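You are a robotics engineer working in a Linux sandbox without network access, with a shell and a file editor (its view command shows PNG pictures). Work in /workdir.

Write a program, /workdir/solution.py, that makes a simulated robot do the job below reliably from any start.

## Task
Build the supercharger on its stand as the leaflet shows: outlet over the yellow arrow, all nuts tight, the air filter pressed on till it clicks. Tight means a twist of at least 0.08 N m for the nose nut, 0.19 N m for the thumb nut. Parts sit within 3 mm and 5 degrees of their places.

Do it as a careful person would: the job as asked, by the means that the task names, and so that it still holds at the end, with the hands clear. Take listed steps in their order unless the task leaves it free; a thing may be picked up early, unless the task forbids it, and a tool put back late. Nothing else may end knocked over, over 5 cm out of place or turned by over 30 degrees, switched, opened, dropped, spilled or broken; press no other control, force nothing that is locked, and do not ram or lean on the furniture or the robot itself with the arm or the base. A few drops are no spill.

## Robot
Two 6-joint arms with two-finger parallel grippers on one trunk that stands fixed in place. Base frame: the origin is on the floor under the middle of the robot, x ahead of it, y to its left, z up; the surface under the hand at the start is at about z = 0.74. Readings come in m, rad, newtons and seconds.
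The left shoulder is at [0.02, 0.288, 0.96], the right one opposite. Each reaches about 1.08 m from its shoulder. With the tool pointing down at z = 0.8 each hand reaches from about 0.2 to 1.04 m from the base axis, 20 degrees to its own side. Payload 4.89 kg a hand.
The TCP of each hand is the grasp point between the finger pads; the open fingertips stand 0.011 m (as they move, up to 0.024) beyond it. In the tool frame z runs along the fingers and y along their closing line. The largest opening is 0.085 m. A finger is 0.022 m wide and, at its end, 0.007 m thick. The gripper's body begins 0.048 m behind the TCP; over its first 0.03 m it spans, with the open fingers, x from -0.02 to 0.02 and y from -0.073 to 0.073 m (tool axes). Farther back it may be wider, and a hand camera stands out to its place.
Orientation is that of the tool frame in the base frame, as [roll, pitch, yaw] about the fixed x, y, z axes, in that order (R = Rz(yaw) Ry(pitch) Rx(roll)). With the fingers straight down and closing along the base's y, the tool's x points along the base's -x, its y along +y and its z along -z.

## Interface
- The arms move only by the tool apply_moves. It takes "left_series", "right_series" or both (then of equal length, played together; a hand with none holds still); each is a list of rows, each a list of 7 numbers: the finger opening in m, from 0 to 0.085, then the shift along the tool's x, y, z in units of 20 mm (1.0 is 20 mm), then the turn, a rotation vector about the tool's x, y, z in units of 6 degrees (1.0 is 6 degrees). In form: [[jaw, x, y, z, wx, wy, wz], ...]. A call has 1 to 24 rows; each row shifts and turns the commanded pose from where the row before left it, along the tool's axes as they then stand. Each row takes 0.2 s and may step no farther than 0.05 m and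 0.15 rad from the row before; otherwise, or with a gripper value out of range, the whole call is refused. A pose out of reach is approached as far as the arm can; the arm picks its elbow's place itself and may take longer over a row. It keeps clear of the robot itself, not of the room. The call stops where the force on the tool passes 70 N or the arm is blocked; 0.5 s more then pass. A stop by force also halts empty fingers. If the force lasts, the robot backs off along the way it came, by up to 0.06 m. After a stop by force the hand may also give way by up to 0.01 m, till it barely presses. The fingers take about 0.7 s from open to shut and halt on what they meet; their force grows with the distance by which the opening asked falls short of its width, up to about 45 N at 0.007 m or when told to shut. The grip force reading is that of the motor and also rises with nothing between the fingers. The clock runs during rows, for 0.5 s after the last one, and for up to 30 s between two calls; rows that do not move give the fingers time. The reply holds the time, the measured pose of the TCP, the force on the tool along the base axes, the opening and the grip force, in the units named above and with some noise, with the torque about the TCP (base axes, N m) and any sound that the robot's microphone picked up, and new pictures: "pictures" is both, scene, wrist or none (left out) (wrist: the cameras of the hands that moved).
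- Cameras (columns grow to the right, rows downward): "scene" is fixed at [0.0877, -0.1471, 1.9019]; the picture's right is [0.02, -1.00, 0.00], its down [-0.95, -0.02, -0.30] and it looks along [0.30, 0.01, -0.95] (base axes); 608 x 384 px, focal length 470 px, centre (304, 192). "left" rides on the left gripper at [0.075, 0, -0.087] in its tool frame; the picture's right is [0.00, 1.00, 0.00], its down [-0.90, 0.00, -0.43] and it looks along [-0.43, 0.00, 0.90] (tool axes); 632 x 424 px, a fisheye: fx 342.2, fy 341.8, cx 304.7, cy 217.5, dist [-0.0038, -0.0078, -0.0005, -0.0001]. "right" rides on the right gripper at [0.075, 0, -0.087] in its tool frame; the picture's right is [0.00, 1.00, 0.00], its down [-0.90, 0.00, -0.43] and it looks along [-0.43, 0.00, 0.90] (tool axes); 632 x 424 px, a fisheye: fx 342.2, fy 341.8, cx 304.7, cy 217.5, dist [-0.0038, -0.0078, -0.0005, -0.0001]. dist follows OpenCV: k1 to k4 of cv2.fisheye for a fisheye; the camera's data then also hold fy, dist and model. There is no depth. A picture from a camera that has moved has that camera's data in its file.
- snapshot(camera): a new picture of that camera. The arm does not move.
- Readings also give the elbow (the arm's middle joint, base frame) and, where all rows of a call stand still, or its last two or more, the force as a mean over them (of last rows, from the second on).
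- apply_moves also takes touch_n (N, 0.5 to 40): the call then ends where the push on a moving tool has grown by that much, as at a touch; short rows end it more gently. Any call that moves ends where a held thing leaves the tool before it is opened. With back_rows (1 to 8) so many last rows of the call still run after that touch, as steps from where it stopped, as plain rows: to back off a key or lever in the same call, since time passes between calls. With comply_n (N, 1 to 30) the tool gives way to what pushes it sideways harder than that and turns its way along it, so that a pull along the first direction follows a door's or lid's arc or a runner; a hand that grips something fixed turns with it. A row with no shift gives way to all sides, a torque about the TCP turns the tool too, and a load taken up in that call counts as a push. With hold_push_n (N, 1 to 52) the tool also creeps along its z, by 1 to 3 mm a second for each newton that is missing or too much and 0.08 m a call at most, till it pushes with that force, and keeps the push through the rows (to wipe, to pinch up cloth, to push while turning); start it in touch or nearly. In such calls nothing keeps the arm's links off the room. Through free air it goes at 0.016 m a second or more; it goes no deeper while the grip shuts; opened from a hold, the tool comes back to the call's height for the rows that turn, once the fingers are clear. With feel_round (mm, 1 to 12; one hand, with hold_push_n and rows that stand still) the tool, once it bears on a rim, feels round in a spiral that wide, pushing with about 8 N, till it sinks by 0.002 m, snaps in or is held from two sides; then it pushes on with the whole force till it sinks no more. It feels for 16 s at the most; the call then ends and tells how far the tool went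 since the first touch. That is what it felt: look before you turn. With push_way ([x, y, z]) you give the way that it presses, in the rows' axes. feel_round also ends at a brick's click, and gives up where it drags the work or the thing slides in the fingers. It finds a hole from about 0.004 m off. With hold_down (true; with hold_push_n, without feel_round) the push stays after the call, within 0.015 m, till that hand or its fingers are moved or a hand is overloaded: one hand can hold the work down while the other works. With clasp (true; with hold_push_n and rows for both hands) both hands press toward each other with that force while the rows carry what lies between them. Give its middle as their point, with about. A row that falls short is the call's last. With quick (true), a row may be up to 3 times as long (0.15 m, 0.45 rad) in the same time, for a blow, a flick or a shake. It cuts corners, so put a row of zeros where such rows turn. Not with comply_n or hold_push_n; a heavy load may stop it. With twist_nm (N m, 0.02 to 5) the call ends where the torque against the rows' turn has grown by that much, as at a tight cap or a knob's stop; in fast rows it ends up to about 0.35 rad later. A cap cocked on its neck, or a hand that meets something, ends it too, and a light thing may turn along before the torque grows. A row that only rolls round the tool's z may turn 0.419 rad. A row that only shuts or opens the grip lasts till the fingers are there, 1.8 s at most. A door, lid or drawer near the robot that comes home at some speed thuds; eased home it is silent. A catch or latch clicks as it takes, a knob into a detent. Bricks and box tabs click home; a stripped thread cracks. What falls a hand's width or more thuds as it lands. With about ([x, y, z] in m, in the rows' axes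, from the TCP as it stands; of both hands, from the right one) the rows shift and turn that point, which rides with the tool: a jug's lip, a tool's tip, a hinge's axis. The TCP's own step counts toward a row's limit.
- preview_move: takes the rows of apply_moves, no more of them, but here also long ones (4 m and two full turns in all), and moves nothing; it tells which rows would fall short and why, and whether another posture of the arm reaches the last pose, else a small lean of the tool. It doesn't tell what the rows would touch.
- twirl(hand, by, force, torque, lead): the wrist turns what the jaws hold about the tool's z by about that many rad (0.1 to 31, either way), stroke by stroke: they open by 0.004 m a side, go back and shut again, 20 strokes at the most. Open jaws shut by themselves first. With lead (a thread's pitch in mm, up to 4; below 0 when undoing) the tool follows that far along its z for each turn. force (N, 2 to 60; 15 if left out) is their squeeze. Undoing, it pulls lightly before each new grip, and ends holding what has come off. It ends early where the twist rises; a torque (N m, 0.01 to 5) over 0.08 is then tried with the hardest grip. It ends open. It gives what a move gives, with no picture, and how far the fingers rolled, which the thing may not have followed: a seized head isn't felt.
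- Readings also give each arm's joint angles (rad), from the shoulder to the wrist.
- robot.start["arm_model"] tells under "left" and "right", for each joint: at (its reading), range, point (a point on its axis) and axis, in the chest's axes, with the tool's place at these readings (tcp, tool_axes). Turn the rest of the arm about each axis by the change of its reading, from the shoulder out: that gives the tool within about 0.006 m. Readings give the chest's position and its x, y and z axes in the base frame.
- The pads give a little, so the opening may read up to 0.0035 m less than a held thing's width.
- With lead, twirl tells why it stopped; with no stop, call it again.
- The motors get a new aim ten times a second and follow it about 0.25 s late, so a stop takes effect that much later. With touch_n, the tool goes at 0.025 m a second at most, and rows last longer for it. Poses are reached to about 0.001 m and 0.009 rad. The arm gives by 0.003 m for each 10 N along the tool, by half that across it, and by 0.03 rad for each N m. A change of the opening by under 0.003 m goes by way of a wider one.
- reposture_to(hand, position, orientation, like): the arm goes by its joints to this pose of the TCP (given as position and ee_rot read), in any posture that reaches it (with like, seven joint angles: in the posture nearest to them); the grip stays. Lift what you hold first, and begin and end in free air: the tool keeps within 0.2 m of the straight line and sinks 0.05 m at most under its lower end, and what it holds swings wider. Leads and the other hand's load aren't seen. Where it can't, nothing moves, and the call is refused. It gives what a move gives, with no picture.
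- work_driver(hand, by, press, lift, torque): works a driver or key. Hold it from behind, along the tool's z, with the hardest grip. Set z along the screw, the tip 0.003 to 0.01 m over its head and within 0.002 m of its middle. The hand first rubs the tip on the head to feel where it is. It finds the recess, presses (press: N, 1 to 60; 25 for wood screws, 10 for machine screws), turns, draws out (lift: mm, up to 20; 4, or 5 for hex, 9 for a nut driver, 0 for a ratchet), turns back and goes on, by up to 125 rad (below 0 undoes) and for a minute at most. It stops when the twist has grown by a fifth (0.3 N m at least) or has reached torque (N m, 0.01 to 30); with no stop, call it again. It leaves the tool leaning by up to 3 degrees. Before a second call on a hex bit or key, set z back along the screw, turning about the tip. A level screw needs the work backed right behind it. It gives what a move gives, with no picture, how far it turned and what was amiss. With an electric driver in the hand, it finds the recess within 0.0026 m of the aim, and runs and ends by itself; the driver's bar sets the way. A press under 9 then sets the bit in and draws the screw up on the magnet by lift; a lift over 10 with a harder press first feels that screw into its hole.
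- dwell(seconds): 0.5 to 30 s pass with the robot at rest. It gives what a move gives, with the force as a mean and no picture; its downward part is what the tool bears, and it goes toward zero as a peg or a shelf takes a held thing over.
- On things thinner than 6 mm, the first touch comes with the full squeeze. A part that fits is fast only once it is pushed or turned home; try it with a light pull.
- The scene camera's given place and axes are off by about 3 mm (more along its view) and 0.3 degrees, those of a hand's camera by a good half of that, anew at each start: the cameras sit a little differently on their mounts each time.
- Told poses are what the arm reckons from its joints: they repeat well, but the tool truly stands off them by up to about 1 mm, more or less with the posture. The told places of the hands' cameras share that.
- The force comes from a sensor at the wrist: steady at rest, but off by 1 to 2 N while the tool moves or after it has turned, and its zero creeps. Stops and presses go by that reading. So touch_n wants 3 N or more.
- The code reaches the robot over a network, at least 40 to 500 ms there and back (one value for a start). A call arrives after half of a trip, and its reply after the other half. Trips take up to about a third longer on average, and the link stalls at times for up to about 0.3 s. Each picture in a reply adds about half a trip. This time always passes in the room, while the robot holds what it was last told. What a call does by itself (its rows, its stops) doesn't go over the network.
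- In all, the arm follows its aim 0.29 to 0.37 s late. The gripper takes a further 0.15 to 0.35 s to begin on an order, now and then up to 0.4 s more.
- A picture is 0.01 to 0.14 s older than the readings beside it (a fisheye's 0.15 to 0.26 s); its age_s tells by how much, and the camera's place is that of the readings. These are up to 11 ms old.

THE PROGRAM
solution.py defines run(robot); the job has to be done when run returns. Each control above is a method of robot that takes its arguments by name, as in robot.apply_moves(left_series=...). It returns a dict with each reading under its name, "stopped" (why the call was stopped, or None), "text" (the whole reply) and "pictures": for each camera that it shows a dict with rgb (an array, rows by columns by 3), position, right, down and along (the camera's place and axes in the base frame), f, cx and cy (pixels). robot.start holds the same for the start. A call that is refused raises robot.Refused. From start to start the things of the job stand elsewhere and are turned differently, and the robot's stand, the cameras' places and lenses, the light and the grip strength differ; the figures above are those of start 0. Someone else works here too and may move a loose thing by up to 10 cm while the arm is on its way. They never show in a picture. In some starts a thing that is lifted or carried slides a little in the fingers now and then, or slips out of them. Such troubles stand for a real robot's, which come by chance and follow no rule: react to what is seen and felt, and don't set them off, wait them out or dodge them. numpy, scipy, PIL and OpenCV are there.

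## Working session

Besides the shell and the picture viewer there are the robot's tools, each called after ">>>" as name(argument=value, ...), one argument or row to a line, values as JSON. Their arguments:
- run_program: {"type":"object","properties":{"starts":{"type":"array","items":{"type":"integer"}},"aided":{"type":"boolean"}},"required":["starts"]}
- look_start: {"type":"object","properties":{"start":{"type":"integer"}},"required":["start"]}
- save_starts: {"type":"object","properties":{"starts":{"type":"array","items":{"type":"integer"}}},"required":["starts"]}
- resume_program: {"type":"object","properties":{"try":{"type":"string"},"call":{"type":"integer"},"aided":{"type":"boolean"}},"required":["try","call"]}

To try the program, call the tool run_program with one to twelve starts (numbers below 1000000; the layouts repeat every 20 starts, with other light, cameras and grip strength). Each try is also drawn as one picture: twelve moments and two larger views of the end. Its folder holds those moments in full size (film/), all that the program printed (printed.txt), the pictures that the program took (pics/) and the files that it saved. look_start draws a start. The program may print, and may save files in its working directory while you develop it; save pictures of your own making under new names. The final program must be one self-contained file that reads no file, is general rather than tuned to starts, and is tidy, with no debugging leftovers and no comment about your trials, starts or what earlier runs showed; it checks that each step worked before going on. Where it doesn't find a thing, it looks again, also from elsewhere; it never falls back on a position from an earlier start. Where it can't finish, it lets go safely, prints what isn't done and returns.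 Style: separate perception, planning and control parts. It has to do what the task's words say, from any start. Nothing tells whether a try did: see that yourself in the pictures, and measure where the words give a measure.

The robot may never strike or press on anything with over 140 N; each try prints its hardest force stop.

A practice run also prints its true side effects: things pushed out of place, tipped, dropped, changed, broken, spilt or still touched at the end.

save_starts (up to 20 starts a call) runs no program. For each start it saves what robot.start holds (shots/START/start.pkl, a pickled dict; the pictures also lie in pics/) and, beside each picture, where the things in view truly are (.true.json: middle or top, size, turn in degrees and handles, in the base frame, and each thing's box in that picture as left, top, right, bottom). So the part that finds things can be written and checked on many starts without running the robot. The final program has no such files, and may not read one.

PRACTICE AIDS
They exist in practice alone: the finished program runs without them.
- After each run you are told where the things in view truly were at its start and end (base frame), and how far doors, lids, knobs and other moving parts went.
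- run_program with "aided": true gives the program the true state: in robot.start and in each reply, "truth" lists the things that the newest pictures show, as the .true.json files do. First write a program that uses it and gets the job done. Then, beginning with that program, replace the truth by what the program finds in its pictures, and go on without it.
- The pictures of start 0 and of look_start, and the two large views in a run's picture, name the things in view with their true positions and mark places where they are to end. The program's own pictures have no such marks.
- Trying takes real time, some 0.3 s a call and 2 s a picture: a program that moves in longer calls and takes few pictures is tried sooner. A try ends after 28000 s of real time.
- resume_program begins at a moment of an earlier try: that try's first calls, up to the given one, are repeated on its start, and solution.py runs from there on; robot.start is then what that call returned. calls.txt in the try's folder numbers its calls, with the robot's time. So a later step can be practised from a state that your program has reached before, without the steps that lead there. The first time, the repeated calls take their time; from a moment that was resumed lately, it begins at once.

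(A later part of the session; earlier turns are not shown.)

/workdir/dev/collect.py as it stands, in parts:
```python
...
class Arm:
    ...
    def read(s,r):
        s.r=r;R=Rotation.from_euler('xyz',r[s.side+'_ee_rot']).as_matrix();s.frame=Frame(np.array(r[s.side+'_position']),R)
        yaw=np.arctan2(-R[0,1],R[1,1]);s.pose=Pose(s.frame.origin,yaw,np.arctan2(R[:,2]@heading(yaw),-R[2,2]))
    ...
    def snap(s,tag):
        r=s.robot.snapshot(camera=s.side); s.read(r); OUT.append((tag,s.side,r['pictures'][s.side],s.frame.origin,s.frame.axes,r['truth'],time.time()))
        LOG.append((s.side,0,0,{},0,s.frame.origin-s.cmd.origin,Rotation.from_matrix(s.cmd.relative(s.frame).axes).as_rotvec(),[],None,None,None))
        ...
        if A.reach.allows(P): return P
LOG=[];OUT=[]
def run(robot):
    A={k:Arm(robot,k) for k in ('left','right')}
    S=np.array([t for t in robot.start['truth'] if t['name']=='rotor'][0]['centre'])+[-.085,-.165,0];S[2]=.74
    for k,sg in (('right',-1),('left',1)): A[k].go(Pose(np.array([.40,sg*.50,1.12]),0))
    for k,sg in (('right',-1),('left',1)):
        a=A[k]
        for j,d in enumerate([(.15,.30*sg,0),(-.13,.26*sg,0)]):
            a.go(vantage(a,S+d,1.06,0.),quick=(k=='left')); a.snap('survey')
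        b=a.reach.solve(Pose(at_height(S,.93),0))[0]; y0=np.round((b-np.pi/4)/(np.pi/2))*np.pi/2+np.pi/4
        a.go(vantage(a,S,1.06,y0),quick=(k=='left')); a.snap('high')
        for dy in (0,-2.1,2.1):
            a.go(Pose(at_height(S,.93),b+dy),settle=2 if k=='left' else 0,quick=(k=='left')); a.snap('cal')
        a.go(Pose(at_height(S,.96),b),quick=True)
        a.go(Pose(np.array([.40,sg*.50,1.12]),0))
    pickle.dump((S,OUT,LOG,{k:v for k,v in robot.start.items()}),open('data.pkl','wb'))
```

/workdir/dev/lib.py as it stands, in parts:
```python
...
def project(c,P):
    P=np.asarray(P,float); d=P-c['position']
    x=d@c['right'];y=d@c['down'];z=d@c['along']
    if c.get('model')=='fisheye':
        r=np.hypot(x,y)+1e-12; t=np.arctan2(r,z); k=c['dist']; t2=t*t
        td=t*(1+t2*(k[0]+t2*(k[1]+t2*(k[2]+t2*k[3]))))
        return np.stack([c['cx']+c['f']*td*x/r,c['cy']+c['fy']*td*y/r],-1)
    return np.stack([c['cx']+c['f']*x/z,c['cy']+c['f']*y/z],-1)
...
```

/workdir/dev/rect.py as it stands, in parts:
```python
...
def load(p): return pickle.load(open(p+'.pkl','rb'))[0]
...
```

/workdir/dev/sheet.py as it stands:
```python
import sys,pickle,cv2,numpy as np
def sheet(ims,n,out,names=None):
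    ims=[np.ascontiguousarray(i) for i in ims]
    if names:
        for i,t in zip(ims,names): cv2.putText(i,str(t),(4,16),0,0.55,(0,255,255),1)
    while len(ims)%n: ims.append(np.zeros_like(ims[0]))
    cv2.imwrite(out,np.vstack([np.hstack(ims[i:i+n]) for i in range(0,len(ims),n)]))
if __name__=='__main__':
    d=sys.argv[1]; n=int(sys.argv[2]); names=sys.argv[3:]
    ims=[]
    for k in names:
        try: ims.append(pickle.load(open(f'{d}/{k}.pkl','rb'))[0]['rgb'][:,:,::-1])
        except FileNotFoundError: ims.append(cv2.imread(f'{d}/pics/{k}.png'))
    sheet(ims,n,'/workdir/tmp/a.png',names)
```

```bash
cd /workdir; rm -rf runs/011_*; python3 - <<'E'
s=open('dev/collect.py').read()
s=s.replace("r=s.robot.snapshot(camera=s.side); s.read(r); OUT.append(","r=s.robot.snapshot(camera=s.side); KEYS.update(r.keys()); OUT.append(")
s=s.replace("LOG=[];OUT=[]","LOG=[];OUT=[];KEYS=set()")
s=s.replace("    pickle.dump((S,OUT","    print(KEYS)\n    pickle.dump((S,OUT")
open('dev/collect.py','w').write(s)
E
cp dev/collect.py solution.py
```

```text
(no output)
```

>>> run_program(
  starts=[19],
  aided=true,
)

```text
start 19: the program ran to its end; ended at 71 s after 31 calls; force stops 0; side effects: none; picture: runs/012_start19/film.png
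truly, at the start (base frame, m): rotor middle [0.925, 0.165, 0.822], turned -90.0 degrees; stator middle [0.81, 0.186, 0.765], turned -97.0 degrees; cooling jacket middle [0.702, 0.184, 0.769], turned -84.0 degrees; long spacer middle [0.886, 0.106, 0.767], turned 61.0 degrees; long spacer middle [0.86, -0.069, 0.777], turned 21.0 degrees; long spacer middle [1.116, 0.284, 0.767], turned -143.0 degrees; long spacer middle [0.987, 0.251, 0.767], turned 156.0 degrees; back plate middle [0.743, 0.368, 0.749], turned 83.0 degrees; sealed bearing middle [0.612, 0.276, 0.746], turned 127.0 degrees; seal ring middle [0.637, 0.077, 0.748], turned -153.0 degrees; shaft collar middle [0.88, 0.122, 0.745], turned 33.0 degrees; compressor wheel middle [0.648, -0.011, 0.753], turned -87.0 degrees; volute middle [0.819, -0.347, 0.775], turned 85.0 degrees; outlet coupler middle [0.69, -0.16, 0.763], turned 90.0 degrees; nose nut middle [0.636, -0.328, 0.75], turned 113.0 degrees; thumb nut middle [0.615, -0.122, 0.748], turned 134.0 degrees
truly, at the end (base frame, m): rotor middle [0.925, 0.165, 0.822], turned -90.0 degrees; stator middle [0.81, 0.186, 0.765], turned -97.0 degrees; cooling jacket middle [0.702, 0.184, 0.769], turned -84.0 degrees; long spacer middle [0.886, 0.106, 0.767], turned 61.0 degrees; long spacer middle [0.86, -0.069, 0.777], turned 21.0 degrees; long spacer middle [1.116, 0.284, 0.767], turned -143.0 degrees; long spacer middle [0.987, 0.251, 0.767], turned 156.0 degrees; back plate middle [0.743, 0.368, 0.749], turned 83.0 degrees; sealed bearing middle [0.612, 0.276, 0.746], turned 127.0 degrees; seal ring middle [0.637, 0.077, 0.748], turned -153.0 degrees; shaft collar middle [0.88, 0.122, 0.745], turned 33.0 degrees; compressor wheel middle [0.648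, -0.011, 0.753], turned -87.0 degrees; volute middle [0.819, -0.347, 0.775], turned 85.0 degrees; outlet coupler middle [0.69, -0.16, 0.763], turned 90.0 degrees; nose nut middle [0.636, -0.328, 0.75], turned 113.0 degrees; thumb nut middle [0.615, -0.122, 0.748], turned 134.0 degrees
{'taken', 'pictures', 'truth', 'text', 'stopped'}
```

```bash
cd /workdir; ls runs | tail -2
```

```text
010_start0
012_start19
```

>>> run_program(
  starts=[0,2,6,9,14,15,18],
  aided=true,
)

```text
start 0: the program ran to its end; ended at 62 s after 31 calls; force stops 0; side effects: none; picture: runs/013_start0/film.png
truly, at the start (base frame, m): rotor middle [0.625, 0.065, 0.822], turned -90.0 degrees; stator middle [0.559, 0.045, 0.765], turned -83.0 degrees; cooling jacket middle [0.378, 0.038, 0.769], turned -128.0 degrees; long spacer middle [0.345, 0.116, 0.767], turned -9.0 degrees; long spacer middle [0.644, -0.063, 0.767], turned 67.0 degrees; long spacer middle [0.713, 0.185, 0.767], turned 77.0 degrees; long spacer middle [0.652, -0.169, 0.767], turned -32.0 degrees; back plate middle [0.506, 0.22, 0.749], turned -40.0 degrees; sealed bearing middle [0.318, 0.185, 0.746], turned -165.0 degrees; seal ring middle [0.477, -0.266, 0.748], turned 110.0 degrees; shaft collar middle [0.407, -0.04, 0.745], turned 133.0 degrees; compressor wheel middle [0.351, -0.184, 0.753], turned 76.0 degrees; volute middle [0.617, -0.467, 0.775], turned 86.0 degrees; outlet coupler middle [0.39, -0.26, 0.763], turned 90.0 degrees; nose nut middle [0.362, -0.349, 0.75], turned 134.0 degrees; thumb nut middle [0.421, -0.346, 0.748], turned -38.0 degrees
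truly, at the end (base frame, m): rotor middle [0.625, 0.065, 0.822], turned -90.0 degrees; stator middle [0.559, 0.045, 0.765], turned -83.0 degrees; cooling jacket middle [0.378, 0.038, 0.769], turned -128.0 degrees; long spacer middle [0.345, 0.116, 0.767], turned -9.0 degrees; long spacer middle [0.644, -0.063, 0.767], turned 67.0 degrees; long spacer middle [0.713, 0.185, 0.767], turned 77.0 degrees; long spacer middle [0.652, -0.169, 0.767], turned -32.0 degrees; back plate middle [0.506, 0.22, 0.749], turned -40.0 degrees; sealed bearing middle [0.318, 0.185, 0.746], turned -165.0 degrees; seal ring middle [0.477, -0.266, 0.748], turned 110.0 degrees; shaft collar middle [0.407, -0.04, 0.745], turned 133.0 degrees; compressor wheel middle [0.351, -0.184, 0.753], turned 76.0 degrees; volute middle [0.617, -0.467, 0.775], turned 86.0 degrees; outlet coupler middle [0.39, -0.26, 0.763], turned 90.0 degrees; nose nut middle [0.362, -0.349, 0.75], turned 134.0 degrees; thumb nut middle [0.421, -0.346, 0.748], turned -38.0 degrees
{'stopped', 'taken', 'pictures', 'truth', 'text'}

start 2: the program ran to its end; ended at 65 s after 31 calls; force stops 0; side effects: none; picture: runs/013_start2/film.png
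truly, at the start (base frame, m): rotor middle [0.625, 0.165, 0.822], turned -90.0 degrees; stator middle [0.413, 0.12, 0.765], turned -28.0 degrees; cooling jacket middle [0.505, 0.198, 0.769], turned 180.0 degrees; long spacer middle [0.589, -0.017, 0.777], turned -54.0 degrees; long spacer middle [0.729, 0.28, 0.767], turned 159.0 degrees; long spacer middle [0.566, 0.239, 0.767], turned 77.0 degrees; long spacer middle [0.535, 0.124, 0.746], turned 7.0 degrees; back plate middle [0.502, 0.422, 0.749], turned -107.0 degrees; sealed bearing middle [0.335, 0.299, 0.746], turned 22.0 degrees; seal ring middle [0.36, 0.21, 0.748], turned 93.0 degrees; shaft collar middle [0.411, -0.06, 0.745], turned 169.0 degrees; compressor wheel middle [0.366, 0.006, 0.753], turned 175.0 degrees; volute middle [0.54, -0.286, 0.775], turned -90.0 degrees; outlet coupler middle [0.39, -0.16, 0.763], turned 90.0 degrees; nose nut middle [0.432, -0.261, 0.75], turned -68.0 degrees; thumb nut middle [0.564, -0.141, 0.748], turned 138.0 degrees
truly, at the end (base frame, m): rotor middle [0.625, 0.165, 0.822], turned -90.0 degrees; stator middle [0.413, 0.12, 0.765], turned -28.0 degrees; cooling jacket middle [0.505, 0.198, 0.769], turned 180.0 degrees; long spacer middle [0.589, -0.017, 0.777], turned -54.0 degrees; long spacer middle [0.729, 0.28, 0.767], turned 159.0 degrees; long spacer middle [0.566, 0.239, 0.767], turned 77.0 degrees; long spacer middle [0.535, 0.124, 0.746], turned 7.0 degrees; back plate middle [0.502, 0.422, 0.749], turned -107.0 degrees; sealed bearing middle [0.335, 0.299, 0.746], turned 22.0 degrees; seal ring middle [0.36, 0.21, 0.748], turned 93.0 degrees; shaft collar middle [0.411, -0.06, 0.745], turned 169.0 degrees; compressor wheel middle [0.366, 0.006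, 0.753], turned 175.0 degrees; volute middle [0.54, -0.286, 0.775], turned -90.0 degrees; outlet coupler middle [0.39, -0.16, 0.763], turned 90.0 degrees; nose nut middle [0.432, -0.261, 0.75], turned -68.0 degrees; thumb nut middle [0.564, -0.141, 0.748], turned 138.0 degrees
{'pictures', 'stopped', 'taken', 'text', 'truth'}

start 6: the program ran to its end; ended at 54 s after 31 calls; force stops 0; side effects: none; picture: runs/013_start6/film.png
truly, at the start (base frame, m): rotor middle [0.525, 0.115, 0.822], turned -90.0 degrees; stator middle [0.426, 0.117, 0.765], turned 68.0 degrees; cooling jacket middle [0.319, 0.223, 0.769], turned 175.0 degrees; long spacer middle [0.671, 0.35, 0.767], turned 129.0 degrees; long spacer middle [0.367, 0.156, 0.767], turned -140.0 degrees; long spacer middle [0.309, -0.025, 0.767], turned 89.0 degrees; long spacer middle [0.317, -0.055, 0.746], turned -116.0 degrees; back plate middle [0.365, 0.41, 0.749], turned 86.0 degrees; sealed bearing middle [0.314, 0.018, 0.746], turned 111.0 degrees; seal ring middle [0.232, 0.049, 0.748], turned -135.0 degrees; shaft collar middle [0.3, 0.113, 0.745], turned 66.0 degrees; compressor wheel middle [0.272, -0.099, 0.753], turned -57.0 degrees; volute middle [0.539, -0.432, 0.775], turned -163.0 degrees; outlet coupler middle [0.29, -0.21, 0.763], turned 90.0 degrees; nose nut middle [0.572, -0.088, 0.75], turned 84.0 degrees; thumb nut middle [0.363, -0.293, 0.748], turned 84.0 degrees
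truly, at the end (base frame, m): rotor middle [0.525, 0.115, 0.822], turned -90.0 degrees; stator middle [0.426, 0.117, 0.765], turned 68.0 degrees; cooling jacket middle [0.319, 0.223, 0.769], turned 175.0 degrees; long spacer middle [0.671, 0.35, 0.767], turned 129.0 degrees; long spacer middle [0.367, 0.156, 0.767], turned -140.0 degrees; long spacer middle [0.309, -0.025, 0.767], turned 89.0 degrees; long spacer middle [0.317, -0.055, 0.746], turned -116.0 degrees; back plate middle [0.365, 0.41, 0.749], turned 86.0 degrees; sealed bearing middle [0.314, 0.018, 0.746], turned 111.0 degrees; seal ring middle [0.232, 0.049, 0.748], turned -135.0 degrees; shaft collar middle [0.3, 0.113, 0.745], turned 66.0 degrees; compressor wheel middle [0.272, -0.099, 0.753], turned -57.0 degrees; volute middle [0.539, -0.432, 0.775], turned -163.0 degrees; outlet coupler middle [0.29, -0.21, 0.763], turned 90.0 degrees; nose nut middle [0.572, -0.088, 0.75], turned 84.0 degrees; thumb nut middle [0.363, -0.293, 0.748], turned 84.0 degrees
{'truth', 'stopped', 'taken', 'pictures', 'text'}

start 9: the program ran to its end; ended at 53 s after 31 calls; force stops 0; side effects: none; picture: runs/013_start9/film.png
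truly, at the start (base frame, m): rotor middle [0.625, 0.115, 0.822], turned -90.0 degrees; stator middle [0.541, 0.112, 0.765], turned -70.0 degrees; cooling jacket middle [0.358, 0.149, 0.769], turned -158.0 degrees; long spacer middle [0.638, 0.196, 0.775], turned -60.0 degrees; long spacer middle [0.778, 0.305, 0.767], turned -37.0 degrees; long spacer middle [0.679, 0.002, 0.767], turned 43.0 degrees; long spacer middle [0.658, -0.185, 0.767], turned 23.0 degrees; back plate middle [0.497, 0.37, 0.749], turned -15.0 degrees; sealed bearing middle [0.438, 0.099, 0.746], turned -60.0 degrees; seal ring middle [0.392, -0.022, 0.748], turned -79.0 degrees; shaft collar middle [0.803, 0.142, 0.745], turned 14.0 degrees; compressor wheel middle [0.345, -0.122, 0.753], turned -77.0 degrees; volute middle [0.605, -0.345, 0.775], turned -88.0 degrees; outlet coupler middle [0.39, -0.21, 0.763], turned 90.0 degrees; nose nut middle [0.329, 0.057, 0.75], turned -36.0 degrees; thumb nut middle [0.322, -0.288, 0.748], turned 60.0 degrees
truly, at the end (base frame, m): rotor middle [0.625, 0.115, 0.822], turned -90.0 degrees; stator middle [0.541, 0.112, 0.765], turned -70.0 degrees; cooling jacket middle [0.358, 0.149, 0.769], turned -158.0 degrees; long spacer middle [0.638, 0.196, 0.775], turned -60.0 degrees; long spacer middle [0.778, 0.305, 0.767], turned -37.0 degrees; long spacer middle [0.679, 0.002, 0.767], turned 43.0 degrees; long spacer middle [0.658, -0.185, 0.767], turned 23.0 degrees; back plate middle [0.497, 0.37, 0.749], turned -15.0 degrees; sealed bearing middle [0.438, 0.099, 0.746], turned -60.0 degrees; seal ring middle [0.392, -0.022, 0.748], turned -79.0 degrees; shaft collar middle [0.803, 0.142, 0.745], turned 14.0 degrees; compressor wheel middle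 [0.345, -0.122, 0.753], turned -77.0 degrees; volute middle [0.605, -0.345, 0.775], turned -88.0 degrees; outlet coupler middle [0.39, -0.21, 0.763], turned 90.0 degrees; nose nut middle [0.329, 0.057, 0.75], turned -36.0 degrees; thumb nut middle [0.322, -0.288, 0.748], turned 60.0 degrees
{'taken', 'truth', 'pictures', 'text', 'stopped'}

start 14: the program ran to its end; ended at 54 s after 31 calls; force stops 0; side effects: none; picture: runs/013_start14/film.png
truly, at the start (base frame, m): rotor middle [0.675, 0.215, 0.822], turned -90.0 degrees; stator middle [0.537, 0.179, 0.765], turned -37.0 degrees; cooling jacket middle [0.836, 0.345, 0.769], turned -69.0 degrees; long spacer middle [0.799, 0.203, 0.767], turned 166.0 degrees; long spacer middle [0.665, 0.519, 0.767], turned 41.0 degrees; long spacer middle [0.378, 0.321, 0.767], turned 49.0 degrees; long spacer middle [0.625, -0.034, 0.777], turned -14.0 degrees; back plate middle [0.518, 0.342, 0.749], turned -18.0 degrees; sealed bearing middle [0.376, 0.264, 0.746], turned -77.0 degrees; seal ring middle [0.428, 0.069, 0.748], turned -85.0 degrees; shaft collar middle [0.435, -0.018, 0.745], turned 155.0 degrees; compressor wheel middle [0.518, -0.093, 0.753], turned -91.0 degrees; volute middle [0.6, -0.296, 0.775], turned 77.0 degrees; outlet coupler middle [0.44, -0.11, 0.763], turned 90.0 degrees; nose nut middle [0.398, -0.193, 0.75], turned -171.0 degrees; thumb nut middle [0.582, -0.132, 0.748], turned 12.0 degrees
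truly, at the end (base frame, m): rotor middle [0.675, 0.215, 0.822], turned -90.0 degrees; stator middle [0.537, 0.179, 0.765], turned -37.0 degrees; cooling jacket middle [0.836, 0.345, 0.769], turned -69.0 degrees; long spacer middle [0.799, 0.203, 0.767], turned 166.0 degrees; long spacer middle [0.665, 0.519, 0.767], turned 41.0 degrees; long spacer middle [0.378, 0.321, 0.767], turned 49.0 degrees; long spacer middle [0.625, -0.034, 0.777], turned -14.0 degrees; back plate middle [0.518, 0.342, 0.749], turned -18.0 degrees; sealed bearing middle [0.376, 0.264, 0.746], turned -77.0 degrees; seal ring middle [0.428, 0.069, 0.748], turned -85.0 degrees; shaft collar middle [0.435, -0.018, 0.745], turned 155.0 degrees; compressor wheel middle [0.518, -0.093, 0.753], turned -91.0 degrees; volute middle [0.6, -0.296, 0.775], turned 77.0 degrees; outlet coupler middle [0.44, -0.11, 0.763], turned 90.0 degrees; nose nut middle [0.398, -0.193, 0.75], turned -171.0 degrees; thumb nut middle [0.582, -0.132, 0.748], turned 12.0 degrees
{'truth', 'stopped', 'pictures', 'text', 'taken'}

start 15: the program ran to its end; ended at 57 s after 31 calls; force stops 0; side effects: none; picture: runs/013_start15/film.png
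truly, at the start (base frame, m): rotor middle [0.675, 0.115, 0.822], turned -90.0 degrees; stator middle [0.736, 0.287, 0.765], turned -127.0 degrees; cooling jacket middle [0.5, 0.098, 0.769], turned -79.0 degrees; long spacer middle [0.611, 0.074, 0.746], turned 7.0 degrees; long spacer middle [0.708, -0.044, 0.767], turned -57.0 degrees; long spacer middle [0.558, 0.002, 0.777], turned 92.0 degrees; long spacer middle [0.611, -0.128, 0.777], turned -59.0 degrees; back plate middle [0.54, 0.262, 0.749], turned -49.0 degrees; sealed bearing middle [0.385, 0.214, 0.746], turned 84.0 degrees; seal ring middle [0.367, 0.034, 0.748], turned 109.0 degrees; shaft collar middle [0.437, 0.022, 0.745], turned 102.0 degrees; compressor wheel middle [0.402, -0.066, 0.753], turned 79.0 degrees; volute middle [0.661, -0.392, 0.775], turned -150.0 degrees; outlet coupler middle [0.44, -0.21, 0.763], turned 90.0 degrees; nose nut middle [0.418, -0.375, 0.75], turned 161.0 degrees; thumb nut middle [0.467, -0.292, 0.748], turned 90.0 degrees
truly, at the end (base frame, m): rotor middle [0.675, 0.115, 0.822], turned -90.0 degrees; stator middle [0.736, 0.287, 0.765], turned -127.0 degrees; cooling jacket middle [0.5, 0.098, 0.769], turned -79.0 degrees; long spacer middle [0.611, 0.074, 0.746], turned 7.0 degrees; long spacer middle [0.708, -0.044, 0.767], turned -57.0 degrees; long spacer middle [0.558, 0.002, 0.777], turned 92.0 degrees; long spacer middle [0.611, -0.128, 0.777], turned -59.0 degrees; back plate middle [0.54, 0.262, 0.749], turned -49.0 degrees; sealed bearing middle [0.385, 0.214, 0.746], turned 84.0 degrees; seal ring middle [0.367, 0.034, 0.748], turned 109.0 degrees; shaft collar middle [0.437, 0.022, 0.745], turned 102.0 degrees; compressor wheel middle [0.402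, -0.066, 0.753], turned 79.0 degrees; volute middle [0.661, -0.392, 0.775], turned -150.0 degrees; outlet coupler middle [0.44, -0.21, 0.763], turned 90.0 degrees; nose nut middle [0.418, -0.375, 0.75], turned 161.0 degrees; thumb nut middle [0.467, -0.292, 0.748], turned 90.0 degrees
{'stopped', 'truth', 'pictures', 'text', 'taken'}

start 18: the program ran to its end; ended at 57 s after 31 calls; force stops 0; side effects: none; picture: runs/013_start18/film.png
truly, at the start (base frame, m): rotor middle [0.625, 0.265, 0.822], turned -90.0 degrees; stator middle [0.486, 0.299, 0.765], turned -90.0 degrees; cooling jacket middle [0.693, 0.52, 0.769], turned -47.0 degrees; long spacer middle [0.552, 0.36, 0.767], turned -116.0 degrees; long spacer middle [0.72, 0.131, 0.767], turned -96.0 degrees; long spacer middle [0.572, 0.226, 0.746], turned 151.0 degrees; long spacer middle [0.619, 0.158, 0.777], turned 15.0 degrees; back plate middle [0.368, 0.5, 0.749], turned -113.0 degrees; sealed bearing middle [0.408, 0.327, 0.746], turned -57.0 degrees; seal ring middle [0.345, 0.258, 0.748], turned 101.0 degrees; shaft collar middle [0.703, 0.391, 0.745], turned -121.0 degrees; compressor wheel middle [0.369, 0.042, 0.753], turned -26.0 degrees; volute middle [0.596, -0.278, 0.775], turned -66.0 degrees; outlet coupler middle [0.39, -0.06, 0.763], turned 90.0 degrees; nose nut middle [0.682, -0.101, 0.75], turned 50.0 degrees; thumb nut middle [0.385, -0.199, 0.748], turned -147.0 degrees
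truly, at the end (base frame, m): rotor middle [0.625, 0.265, 0.822], turned -90.0 degrees; stator middle [0.486, 0.299, 0.765], turned -90.0 degrees; cooling jacket middle [0.693, 0.52, 0.769], turned -47.0 degrees; long spacer middle [0.552, 0.36, 0.767], turned -116.0 degrees; long spacer middle [0.72, 0.131, 0.767], turned -96.0 degrees; long spacer middle [0.572, 0.226, 0.746], turned 151.0 degrees; long spacer middle [0.619, 0.158, 0.777], turned 15.0 degrees; back plate middle [0.368, 0.5, 0.749], turned -113.0 degrees; sealed bearing middle [0.408, 0.327, 0.746], turned -57.0 degrees; seal ring middle [0.345, 0.258, 0.748], turned 101.0 degrees; shaft collar middle [0.703, 0.391, 0.745], turned -121.0 degrees; compressor wheel middle [0.369, 0.042, 0.753], turned -26.0 degrees; volute middle [0.596, -0.278, 0.775], turned -66.0 degrees; outlet coupler middle [0.39, -0.06, 0.763], turned 90.0 degrees; nose nut middle [0.682, -0.101, 0.75], turned 50.0 degrees; thumb nut middle [0.385, -0.199, 0.748], turned -147.0 degrees
{'truth', 'text', 'pictures', 'stopped', 'taken'}
```

```bash
cd /workdir; cat > tmp/log.py <<'E'
import pickle,sys,numpy as np
np.set_printoptions(precision=2,suppress=True,linewidth=170)
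S,OUT,LOG,st=pickle.load(open(sys.argv[1]+'/data.pkl','rb'))
for l in LOG:
    print(l[0][0],l[1],l[2],l[3],'%.1f'%l[4],l[5]*1e3,l[6]*1e3,l[7],l[8], np.array(l[9]) if l[9] else '')
print([round(o[6]-OUT[0][6],1) for o in OUT])
print({k:(v if k!='rgb' else 0) for k,v in OUT[0][2].items()})
E
python3 tmp/log.py runs/012_start19 | grep -v ' 0 0 {}'
```

```text
r 8 1 {} 2.5 [ 0.3 -0.2 -0.6] [-1.59 -0.    0.59] [] None [-0.63  0.46 -0.62]
l 11 1 {} 5.8 [ 0.2 -0.3  0. ] [ 1.59 -2.    0.59] [] None [0.62 0.46 0.63]
r 14 1 {'quick': False} 7.3 [ 0.36  0.8  -0.8 ] [-0.13  3.53  1.57] [] None [-0.02  0.78 -0.01]
r 5 1 {'quick': False} 2.8 [-0.04  0.4   0.4 ] [2.79 0.48 4.52] [] None [0.04 0.73 0.04]
r 7 1 {'quick': False} 3.2 [0.18 0.18 0.4 ] [1.75 0.27 1.8 ] [] None [ 0.3   0.78 -0.48]
r 4 0 {'quick': False} 2.6 [-0.3  0.2 -0.4] [-3.59  3.01 -3.38] [] None [ 0.34  0.8  -0.  ]
r 15 0 {'quick': False} 4.8 [-0.6  0.5 -0.7] [-1.59  2.   -0.2 ] [] None [0.34 0.8  2.1 ]
r 30 0 {'quick': False} 9.0 [-0.9  1.1 -0.8] [-3.59 -3.    0.61] [] None [ 0.34  0.8  -2.1 ]
r 9 1 {'quick': True} 3.7 [-0.4  0.9 -0.5] [-3.59 -0.    1.62] [] None [0.34 0.81 0.  ]
r 19 1 {} 4.9 [-0.2  1.1 -1.1] [3.59 0.   0.41] [] None [-0.62  0.46 -0.62]
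l 8 1 {'quick': True} 38.7 [0.36 0.3  0.4 ] [ 0.97 -1.47 -3.54] [] None [0.02 0.77 0.01]
l 3 1 {'quick': True} 2.4 [-0.14  0.5   0.7 ] [-0.32 -1.53 -1.57] [] None [-0.04  0.72 -0.04]
l 4 1 {'quick': True} 2.7 [-0.12  0.52  0.9 ] [-1.75 -1.73 -1.8 ] [] None [-0.3   0.78  0.48]
l 4 2 {'quick': True} 2.5 [-0.   1.   0.5] [-1.59 -4.    1.4 ] [] None [-0.34  0.8   0.  ]
l 10 2 {'quick': True} 4.7 [-0.   0.8  0.7] [ 0.6 -5.   1.4] [] None [-0.34  0.8   2.1 ]
l 17 2 {'quick': True} 5.2 [-0.6  0.5  0.8] [-0.41  1.    0.22] [] None [-0.34  0.8  -2.1 ]
l 9 1 {'quick': True} 3.6 [-0.2  0.2  1.1] [ 3.59 -4.    0.41] [] None [-0.34  0.81  0.  ]
l 19 1 {} 4.9 [-0.8 -0.4 -0.5] [ 3.6  -1.99  3.6 ] [] None [0.63 0.46 0.63]
[0.0, 2.5, 5.2, 7.6, 10.8, 17.9, 25.8, 28.1, 30.5, 33.0, 36.5, 40.3]
{'position': array([ 0.82, -0.3 ,  1.13]), 'right': array([0., 1., 0.]), 'down': array([ 0.82, -0.  ,  0.58]), 'along': array([ 0.58, -0.  , -0.82]), 'f': 342.2, 'cx': 304.7, 'cy': 217.5, 'fy': 341.8, 'dist': array([-0.  , -0.01, -0.  , -0.  ]), 'model': 'fisheye', 'age_s': 0.191, 'rgb': 0}
```

```bash
cd /workdir; cat > tmp/log.py <<'E'
import pickle,sys,glob,numpy as np
np.set_printoptions(precision=1,suppress=True,linewidth=200)
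for d in sorted(glob.glob('runs/01[23]_*')):
    S,OUT,LOG,st=pickle.load(open(d+'/data.pkl','rb'))
    for sd in ('right','left'):
        print(d[9:],sd[0],' '.join('%.1f,%.1f,%.1f'%tuple(l[5]*1e3) for l in LOG if l[0]==sd and l[1]), '| rot max %.0f'%max(np.abs(l[6]).max()*1e3 for l in LOG if l[0]==sd))
E
python3 tmp/log.py
```

```text
start19 r 0.3,-0.2,-0.6 0.4,0.8,-0.8 -0.0,0.4,0.4 0.2,0.2,0.4 -0.3,0.2,-0.4 -0.6,0.5,-0.7 -0.9,1.1,-0.8 -0.4,0.9,-0.5 -0.2,1.1,-1.1 | rot max 5
start19 l 0.2,-0.3,0.0 0.4,0.3,0.4 -0.1,0.5,0.7 -0.1,0.5,0.9 -0.0,1.0,0.5 -0.0,0.8,0.7 -0.6,0.5,0.8 -0.2,0.2,1.1 -0.8,-0.4,-0.5 | rot max 5
start0 r -0.3,0.2,0.1 -0.3,0.4,-0.4 -0.0,0.0,-0.5 0.2,0.5,-0.8 -0.7,-0.3,0.1 -0.2,-0.2,-0.2 -0.9,-0.1,-0.4 -0.3,-0.3,0.3 -0.7,-0.7,-0.2 | rot max 4
start0 l -0.1,-0.2,-0.6 0.7,1.2,-0.2 0.3,-0.4,0.0 -0.0,0.2,-0.3 0.1,0.4,0.1 0.1,-0.1,0.3 0.3,0.0,0.5 0.4,-0.2,1.3 0.6,-0.4,0.3 | rot max 4
start14 r 0.3,0.2,0.2 0.2,-0.1,-0.1 -0.4,0.3,-0.1 0.5,0.3,-0.2 -0.2,-0.2,0.0 -0.0,0.0,-0.1 -0.3,0.2,0.0 -0.2,0.1,0.8 0.5,0.0,0.0 | rot max 5
start14 l -0.3,-0.1,-0.1 -0.3,0.0,-0.4 -0.4,0.2,-0.9 0.4,0.5,-0.5 0.2,0.5,0.4 0.1,0.3,-0.4 0.3,0.4,-0.7 -0.0,0.5,-0.8 -0.2,0.3,-1.4 | rot max 5
start15 r -0.3,0.3,0.0 -0.2,0.5,0.1 -0.5,-0.1,-0.4 -0.0,1.2,-0.4 0.2,0.1,-0.2 0.2,-0.2,0.1 1.0,0.2,-0.1 0.6,0.1,0.1 1.1,0.5,0.0 | rot max 5
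start15 l -0.1,-0.2,0.8 -0.3,-0.5,-0.2 -0.3,-0.1,0.7 -0.4,0.2,-0.1 -0.5,0.9,0.3 -0.5,0.7,0.3 -0.8,0.5,0.9 -0.4,-0.1,0.4 0.7,0.7,1.3 | rot max 7
start18 r 0.0,0.6,0.1 -0.4,0.5,0.1 0.3,-0.1,0.5 -0.7,0.3,-0.7 -0.7,-0.2,0.4 -1.0,-0.0,0.3 -2.1,-0.2,0.7 -2.2,-0.1,1.2 -1.6,-0.4,0.3 | rot max 4
start18 l 0.1,-0.1,0.2 0.1,0.2,-0.1 -0.0,-0.3,-0.1 0.1,-0.4,0.3 -0.1,0.2,0.6 0.0,0.0,0.7 0.1,-0.1,0.8 0.5,0.1,1.1 -0.1,0.1,0.7 | rot max 5
start2 r 0.3,0.4,-0.6 0.1,0.5,-0.6 0.3,0.3,-0.8 0.1,0.3,-0.3 0.7,0.5,-0.2 0.6,0.6,-0.6 0.7,1.0,-0.9 1.4,0.9,-0.7 0.0,1.6,-1.0 | rot max 5
start2 l 0.3,0.0,-0.4 -0.0,1.0,0.5 0.2,0.3,-0.1 -0.1,-0.3,-0.2 0.0,0.2,0.2 0.1,-0.1,0.1 0.1,-0.2,0.4 0.0,-0.5,0.4 0.4,-0.4,0.1 | rot max 6
start6 r -0.2,0.8,-0.8 0.3,-0.2,-0.4 -0.4,-0.4,-0.9 -0.1,0.4,-0.6 0.4,-0.1,-0.1 0.6,-0.1,0.0 1.4,0.2,-0.4 0.9,-0.3,-0.5 1.0,-0.5,-0.2 | rot max 6
start6 l 0.1,-0.4,0.1 0.4,-0.2,-0.2 -0.5,0.6,0.1 -0.4,0.6,-0.1 0.3,0.2,0.2 0.3,-0.0,0.2 1.4,0.1,1.0 0.7,0.2,0.3 0.5,1.2,0.5 | rot max 4
start9 r -0.2,0.4,-0.1 -0.1,0.9,-0.3 -0.2,0.1,-0.1 -0.7,0.8,-0.1 0.2,0.4,0.8 -0.3,0.3,-0.3 -0.5,0.8,-0.6 -0.7,0.7,-0.9 0.5,0.9,-1.7 | rot max 6
start9 l 0.2,-0.1,0.4 -0.1,-0.2,-0.6 -0.6,0.2,-0.6 -0.4,-0.4,-0.7 0.0,0.0,-0.1 -0.1,-0.2,-0.4 -0.2,-0.4,-0.7 0.3,0.2,-0.8 -0.5,-0.3,-0.5 | rot max 6
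```

```bash
cd /workdir; cat > tmp/sh.py <<'E'
import pickle,sys,numpy as np,cv2
sys.path.insert(0,'dev'); from sheet import sheet
S,OUT,LOG,st=pickle.load(open(sys.argv[1]+'/data.pkl','rb'))
sheet([o[2]['rgb'][:,:,::-1] for o in OUT],3,'tmp/a.png',[o[0]+o[1] for o in OUT])
E
python3 tmp/sh.py runs/013_start15
```

```text
(no output)
```

View /workdir/tmp/a.png

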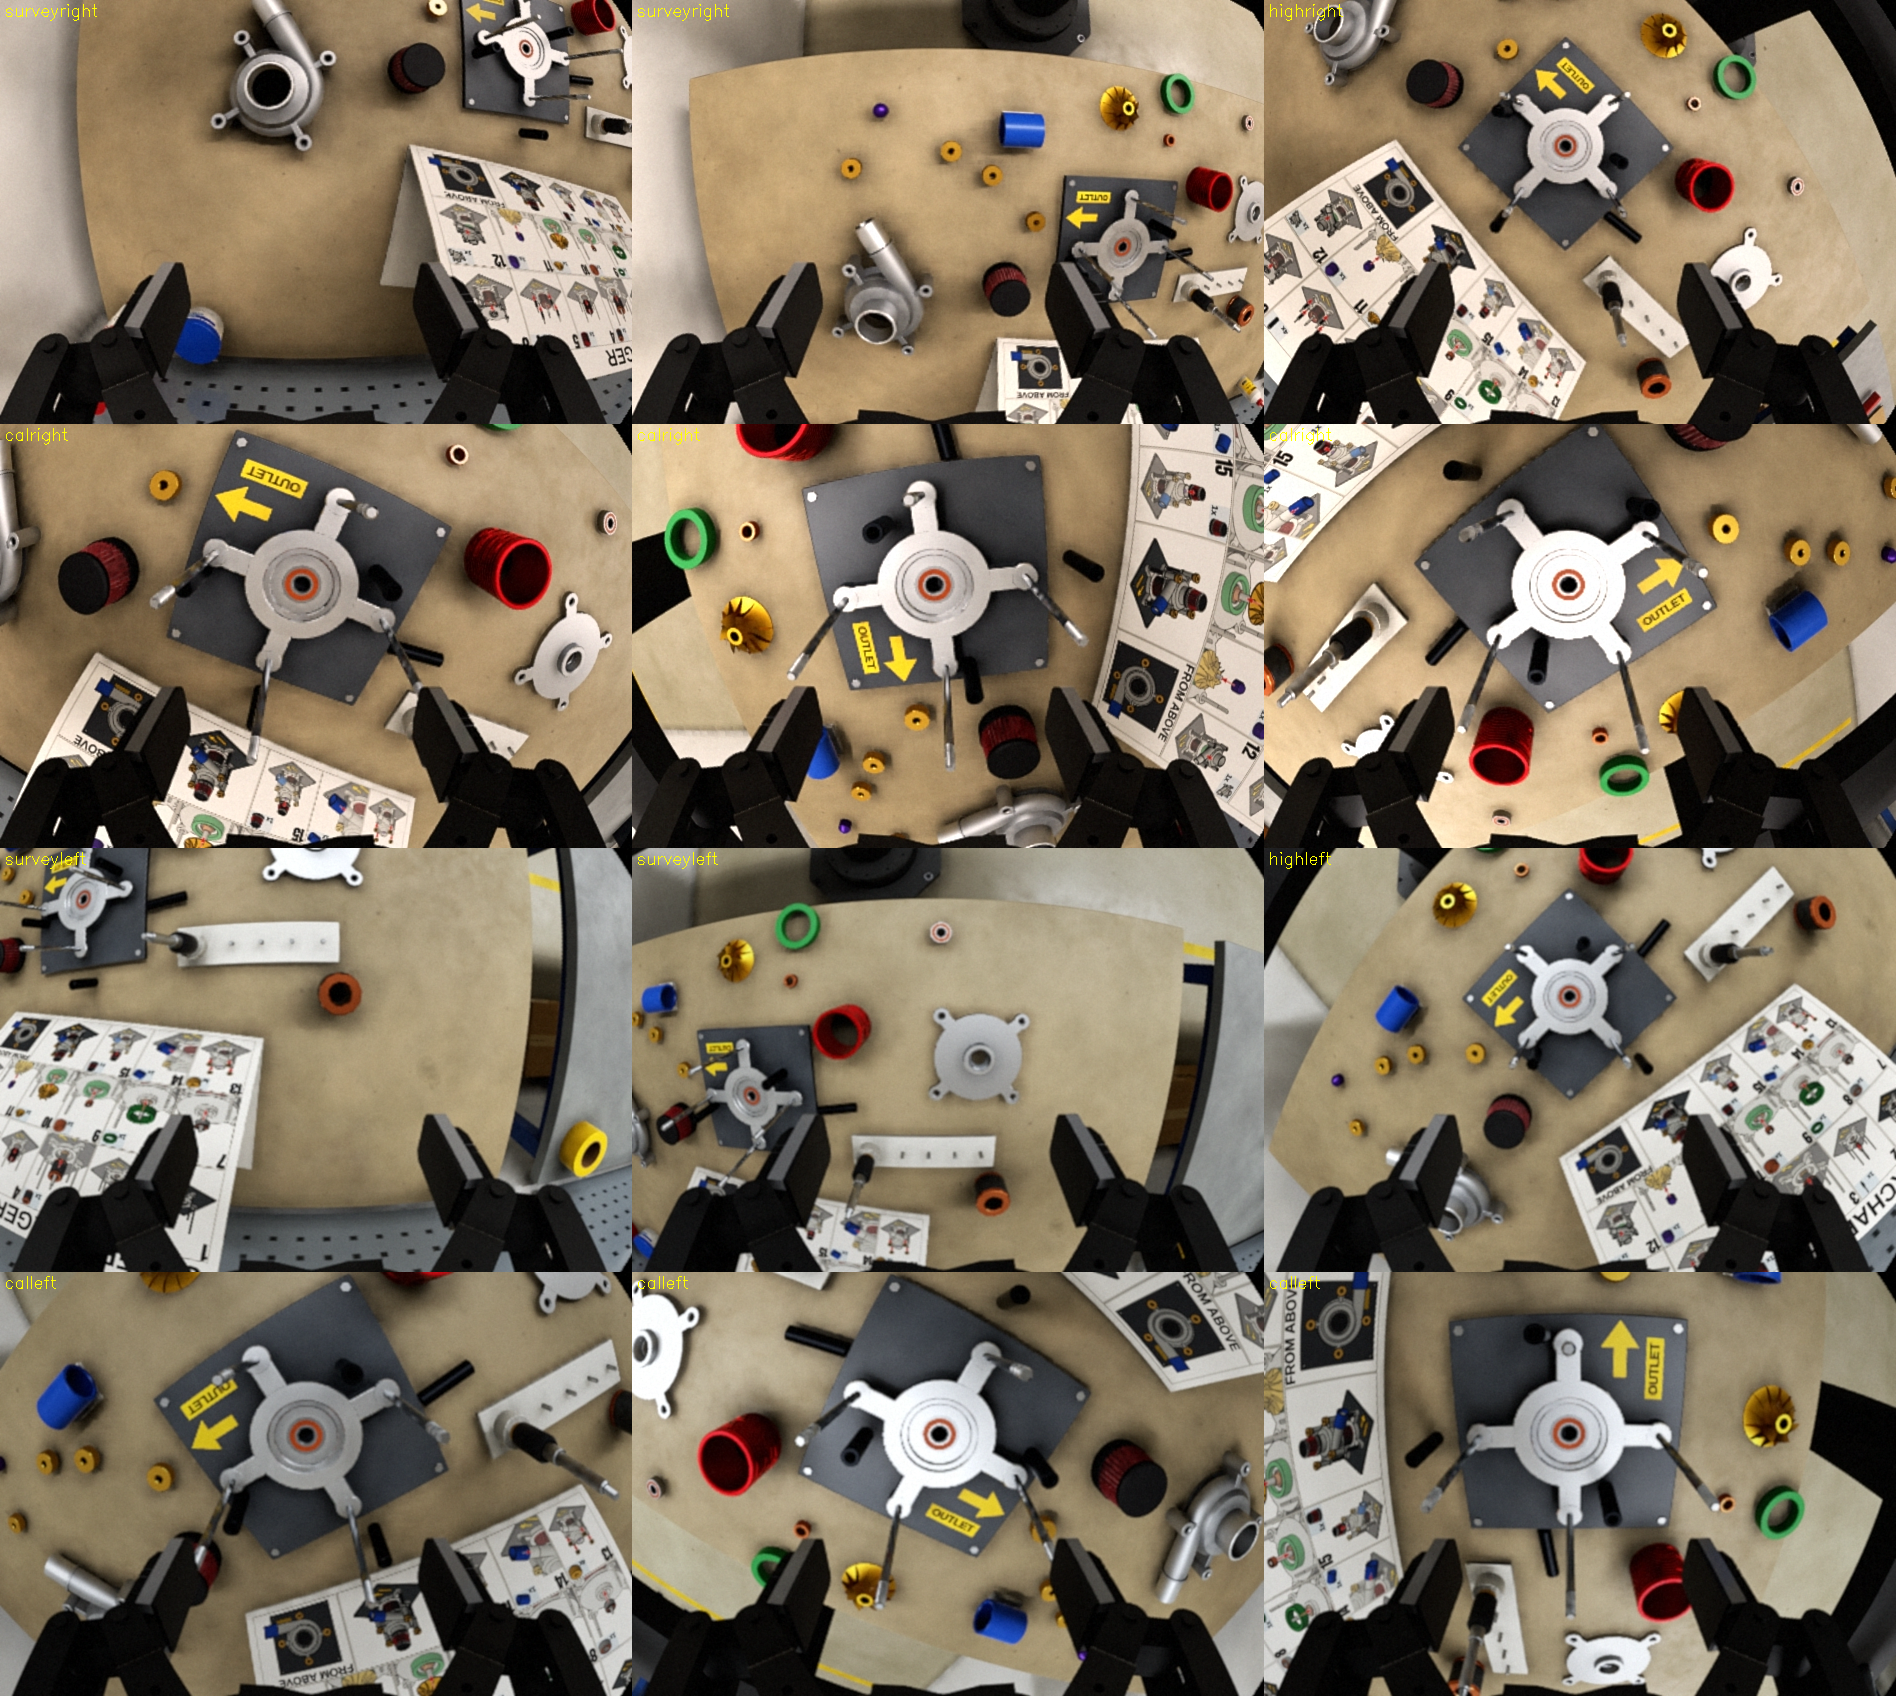

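```bash
cd /workdir; cat > dev/data.py <<'E'
import pickle,glob,numpy as np
def datasets():
    for d in sorted(glob.glob('/workdir/runs/01[23]_*'),key=lambda s:int(s.split('start')[1])):
        S,OUT,LOG,st=pickle.load(open(d+'/data.pkl','rb'))
        T={}
        for o in OUT:
            for t in o[5]: T[(t['name'],tuple(np.round(t['centre'],2)))]=t
        yield int(d.split('start')[1]),S,OUT,list(T.values()),st
E
cat > tmp/col.py <<'E'
import sys; sys.path.insert(0,'dev')
from data import *; from lib import *
np.set_printoptions(precision=2,suppress=True,linewidth=200)
for n,S,OUT,T,st in datasets():
    print(n,len(T),sorted(set(t['name'] for t in T)-{'rotor','stator','cooling jacket','long spacer','back plate','sealed bearing','seal ring','shaft collar','compressor wheel','volute','outlet coupler','nose nut','thumb nut'}))
    for side in ('right','left'):
        o=[]
        for k in OUT:
            if k[1]!=side: continue
            im=k[2]['rgb'][::4,::4].reshape(-1,3).astype(float)+4
            a=np.log(im[:,0]/im[:,1]);b=np.log(im[:,1]/im[:,2]);m=(a>.03)&(a<.35)&(b>.12)&(b<.6)&(im[:,1]>60)
            o.append('%.2f/%.2f/%3.0f/%2.0f%%'%(np.median(a[m]),np.median(b[m]),np.median(im[m,1]),m.mean()*100))
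        print('  ',side[0],' '.join(o))
print(T[0]); print([t for t in T if t['name'] not in ('rotor',)][-1])
E
python3 tmp/col.py
```

```text
0 16 []
   r 0.17/0.34/136/46% 0.15/0.32/158/61% 0.15/0.30/163/52% 0.16/0.33/140/50% 0.16/0.32/154/44% 0.15/0.31/153/50%
   l 0.12/0.35/151/49% 0.09/0.31/191/61% 0.12/0.35/155/54% 0.12/0.36/155/52% 0.11/0.33/150/52% 0.09/0.30/168/48%
2 16 []
   r 0.15/0.36/133/53% 0.14/0.34/142/66% 0.13/0.32/144/59% 0.14/0.34/129/51% 0.14/0.35/133/47% 0.14/0.34/133/51%
   l 0.12/0.37/156/50% 0.10/0.34/186/61% 0.12/0.37/170/56% 0.12/0.38/154/51% 0.12/0.36/159/52% 0.11/0.33/160/48%
6 16 []
   r 0.08/0.27/139/44% 0.07/0.26/152/50% 0.07/0.26/150/42% 0.07/0.26/144/47% 0.08/0.27/142/38% 0.07/0.26/158/47%
   l 0.09/0.29/129/45% 0.09/0.29/125/48% 0.10/0.30/111/46% 0.11/0.31/111/45% 0.10/0.29/108/45% 0.10/0.28/105/35%
9 16 []
   r 0.08/0.29/157/41% 0.07/0.26/177/51% 0.07/0.26/190/43% 0.07/0.26/177/45% 0.08/0.28/156/37% 0.07/0.26/175/45%
   l 0.09/0.26/154/48% 0.08/0.23/183/55% 0.09/0.27/155/51% 0.10/0.28/160/49% 0.09/0.25/168/51% 0.08/0.22/160/44%
14 16 []
   r 0.13/0.26/126/32% 0.11/0.24/149/47% 0.10/0.22/155/43% 0.11/0.22/150/41% 0.11/0.25/147/38% 0.11/0.23/149/48%
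   l 0.13/0.27/148/47% 0.10/0.23/161/56% 0.13/0.27/150/47% 0.13/0.28/147/43% 0.12/0.24/163/43% 0.11/0.23/146/41%
15 16 []
   r 0.18/0.32/128/44% 0.16/0.30/160/59% 0.16/0.28/151/49% 0.17/0.30/144/48% 0.16/0.30/153/38% 0.16/0.29/151/50%
   l 0.10/0.25/152/42% 0.09/0.23/152/50% 0.10/0.26/149/46% 0.11/0.27/122/44% 0.10/0.24/145/45% 0.09/0.22/138/37%
18 16 []
   r 0.06/0.26/129/45% 0.06/0.26/138/51% 0.06/0.26/124/40% 0.06/0.26/131/43% 0.06/0.26/128/38% 0.05/0.25/126/44%
   l 0.09/0.25/136/44% 0.08/0.24/154/48% 0.09/0.26/144/47% 0.09/0.26/133/47% 0.08/0.25/141/47% 0.08/0.23/142/38%
19 16 []
   r 0.07/0.23/110/39% 0.06/0.21/122/47% 0.06/0.21/131/39% 0.06/0.21/109/44% 0.06/0.22/116/34% 0.06/0.20/122/42%
   l 0.11/0.23/122/41% 0.10/0.22/139/51% 0.11/0.24/117/45% 0.11/0.23/126/47% 0.11/0.22/126/47% 0.10/0.20/127/42%
{'name': 'rotor', 'centre': [0.925, 0.165, 0.822], 'size': [0.024, 0.024, 0.144], 'yaw': -90.0, 'tilt': 0, 'foot_top_z': [0.75, 0.894]}
{'name': 'thumb nut', 'centre': [0.615, -0.122, 0.748], 'size': [0.025, 0.025, 0.017], 'yaw': 134.0, 'tilt': 0, 'foot_top_z': [0.74, 0.757]}
```

```bash
cd /workdir; cat > tmp/col.py <<'E'
import sys; sys.path.insert(0,'dev')
from data import *; from lib import *
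import matplotlib; matplotlib.use('Agg'); import matplotlib.pyplot as plt
E
python3 tmp/col.py 2>&1 | tail -1
cat > tmp/col.py <<'E'
import sys; sys.path.insert(0,'dev')
from data import *; from lib import *
from sheet import sheet
names=['stator','cooling jacket','long spacer','back plate','sealed bearing','seal ring','shaft collar','compressor wheel','volute','outlet coupler','nose nut','thumb nut','rotor']
rows={k:[] for k in names}
for n,S,OUT,T,st in datasets():
    for k in names:
        t=[t for t in T if t['name']==k][0]; P=np.array(t['centre'])
        best=[]
        for o in OUT:
            uv=project(o[2],P)
            if 30<uv[0]<600 and 30<uv[1]<270: best.append((np.linalg.norm(P-o[2]['position']),o,uv))
        best.sort(key=lambda b:b[0])
        for j in (0,-1):
            if not best: rows[k].append(np.zeros((100,100,3),np.uint8)); continue
            d,o,uv=best[j]; h=max(t['size'])*.8*342/d
            M=np.array([[2*h/100,0,uv[0]-h],[0,2*h/100,uv[1]-h]])
            rows[k].append(cv2.warpAffine(o[2]['rgb'][:,:,::-1].copy(),M,(100,100),flags=cv2.INTER_CUBIC|cv2.WARP_INVERSE_MAP))
sheet(sum(rows.values(),[]),16,'tmp/a.png')
E
python3 tmp/col.py
```

```text
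ModuleNotFoundError: No module named 'matplotlib'
```

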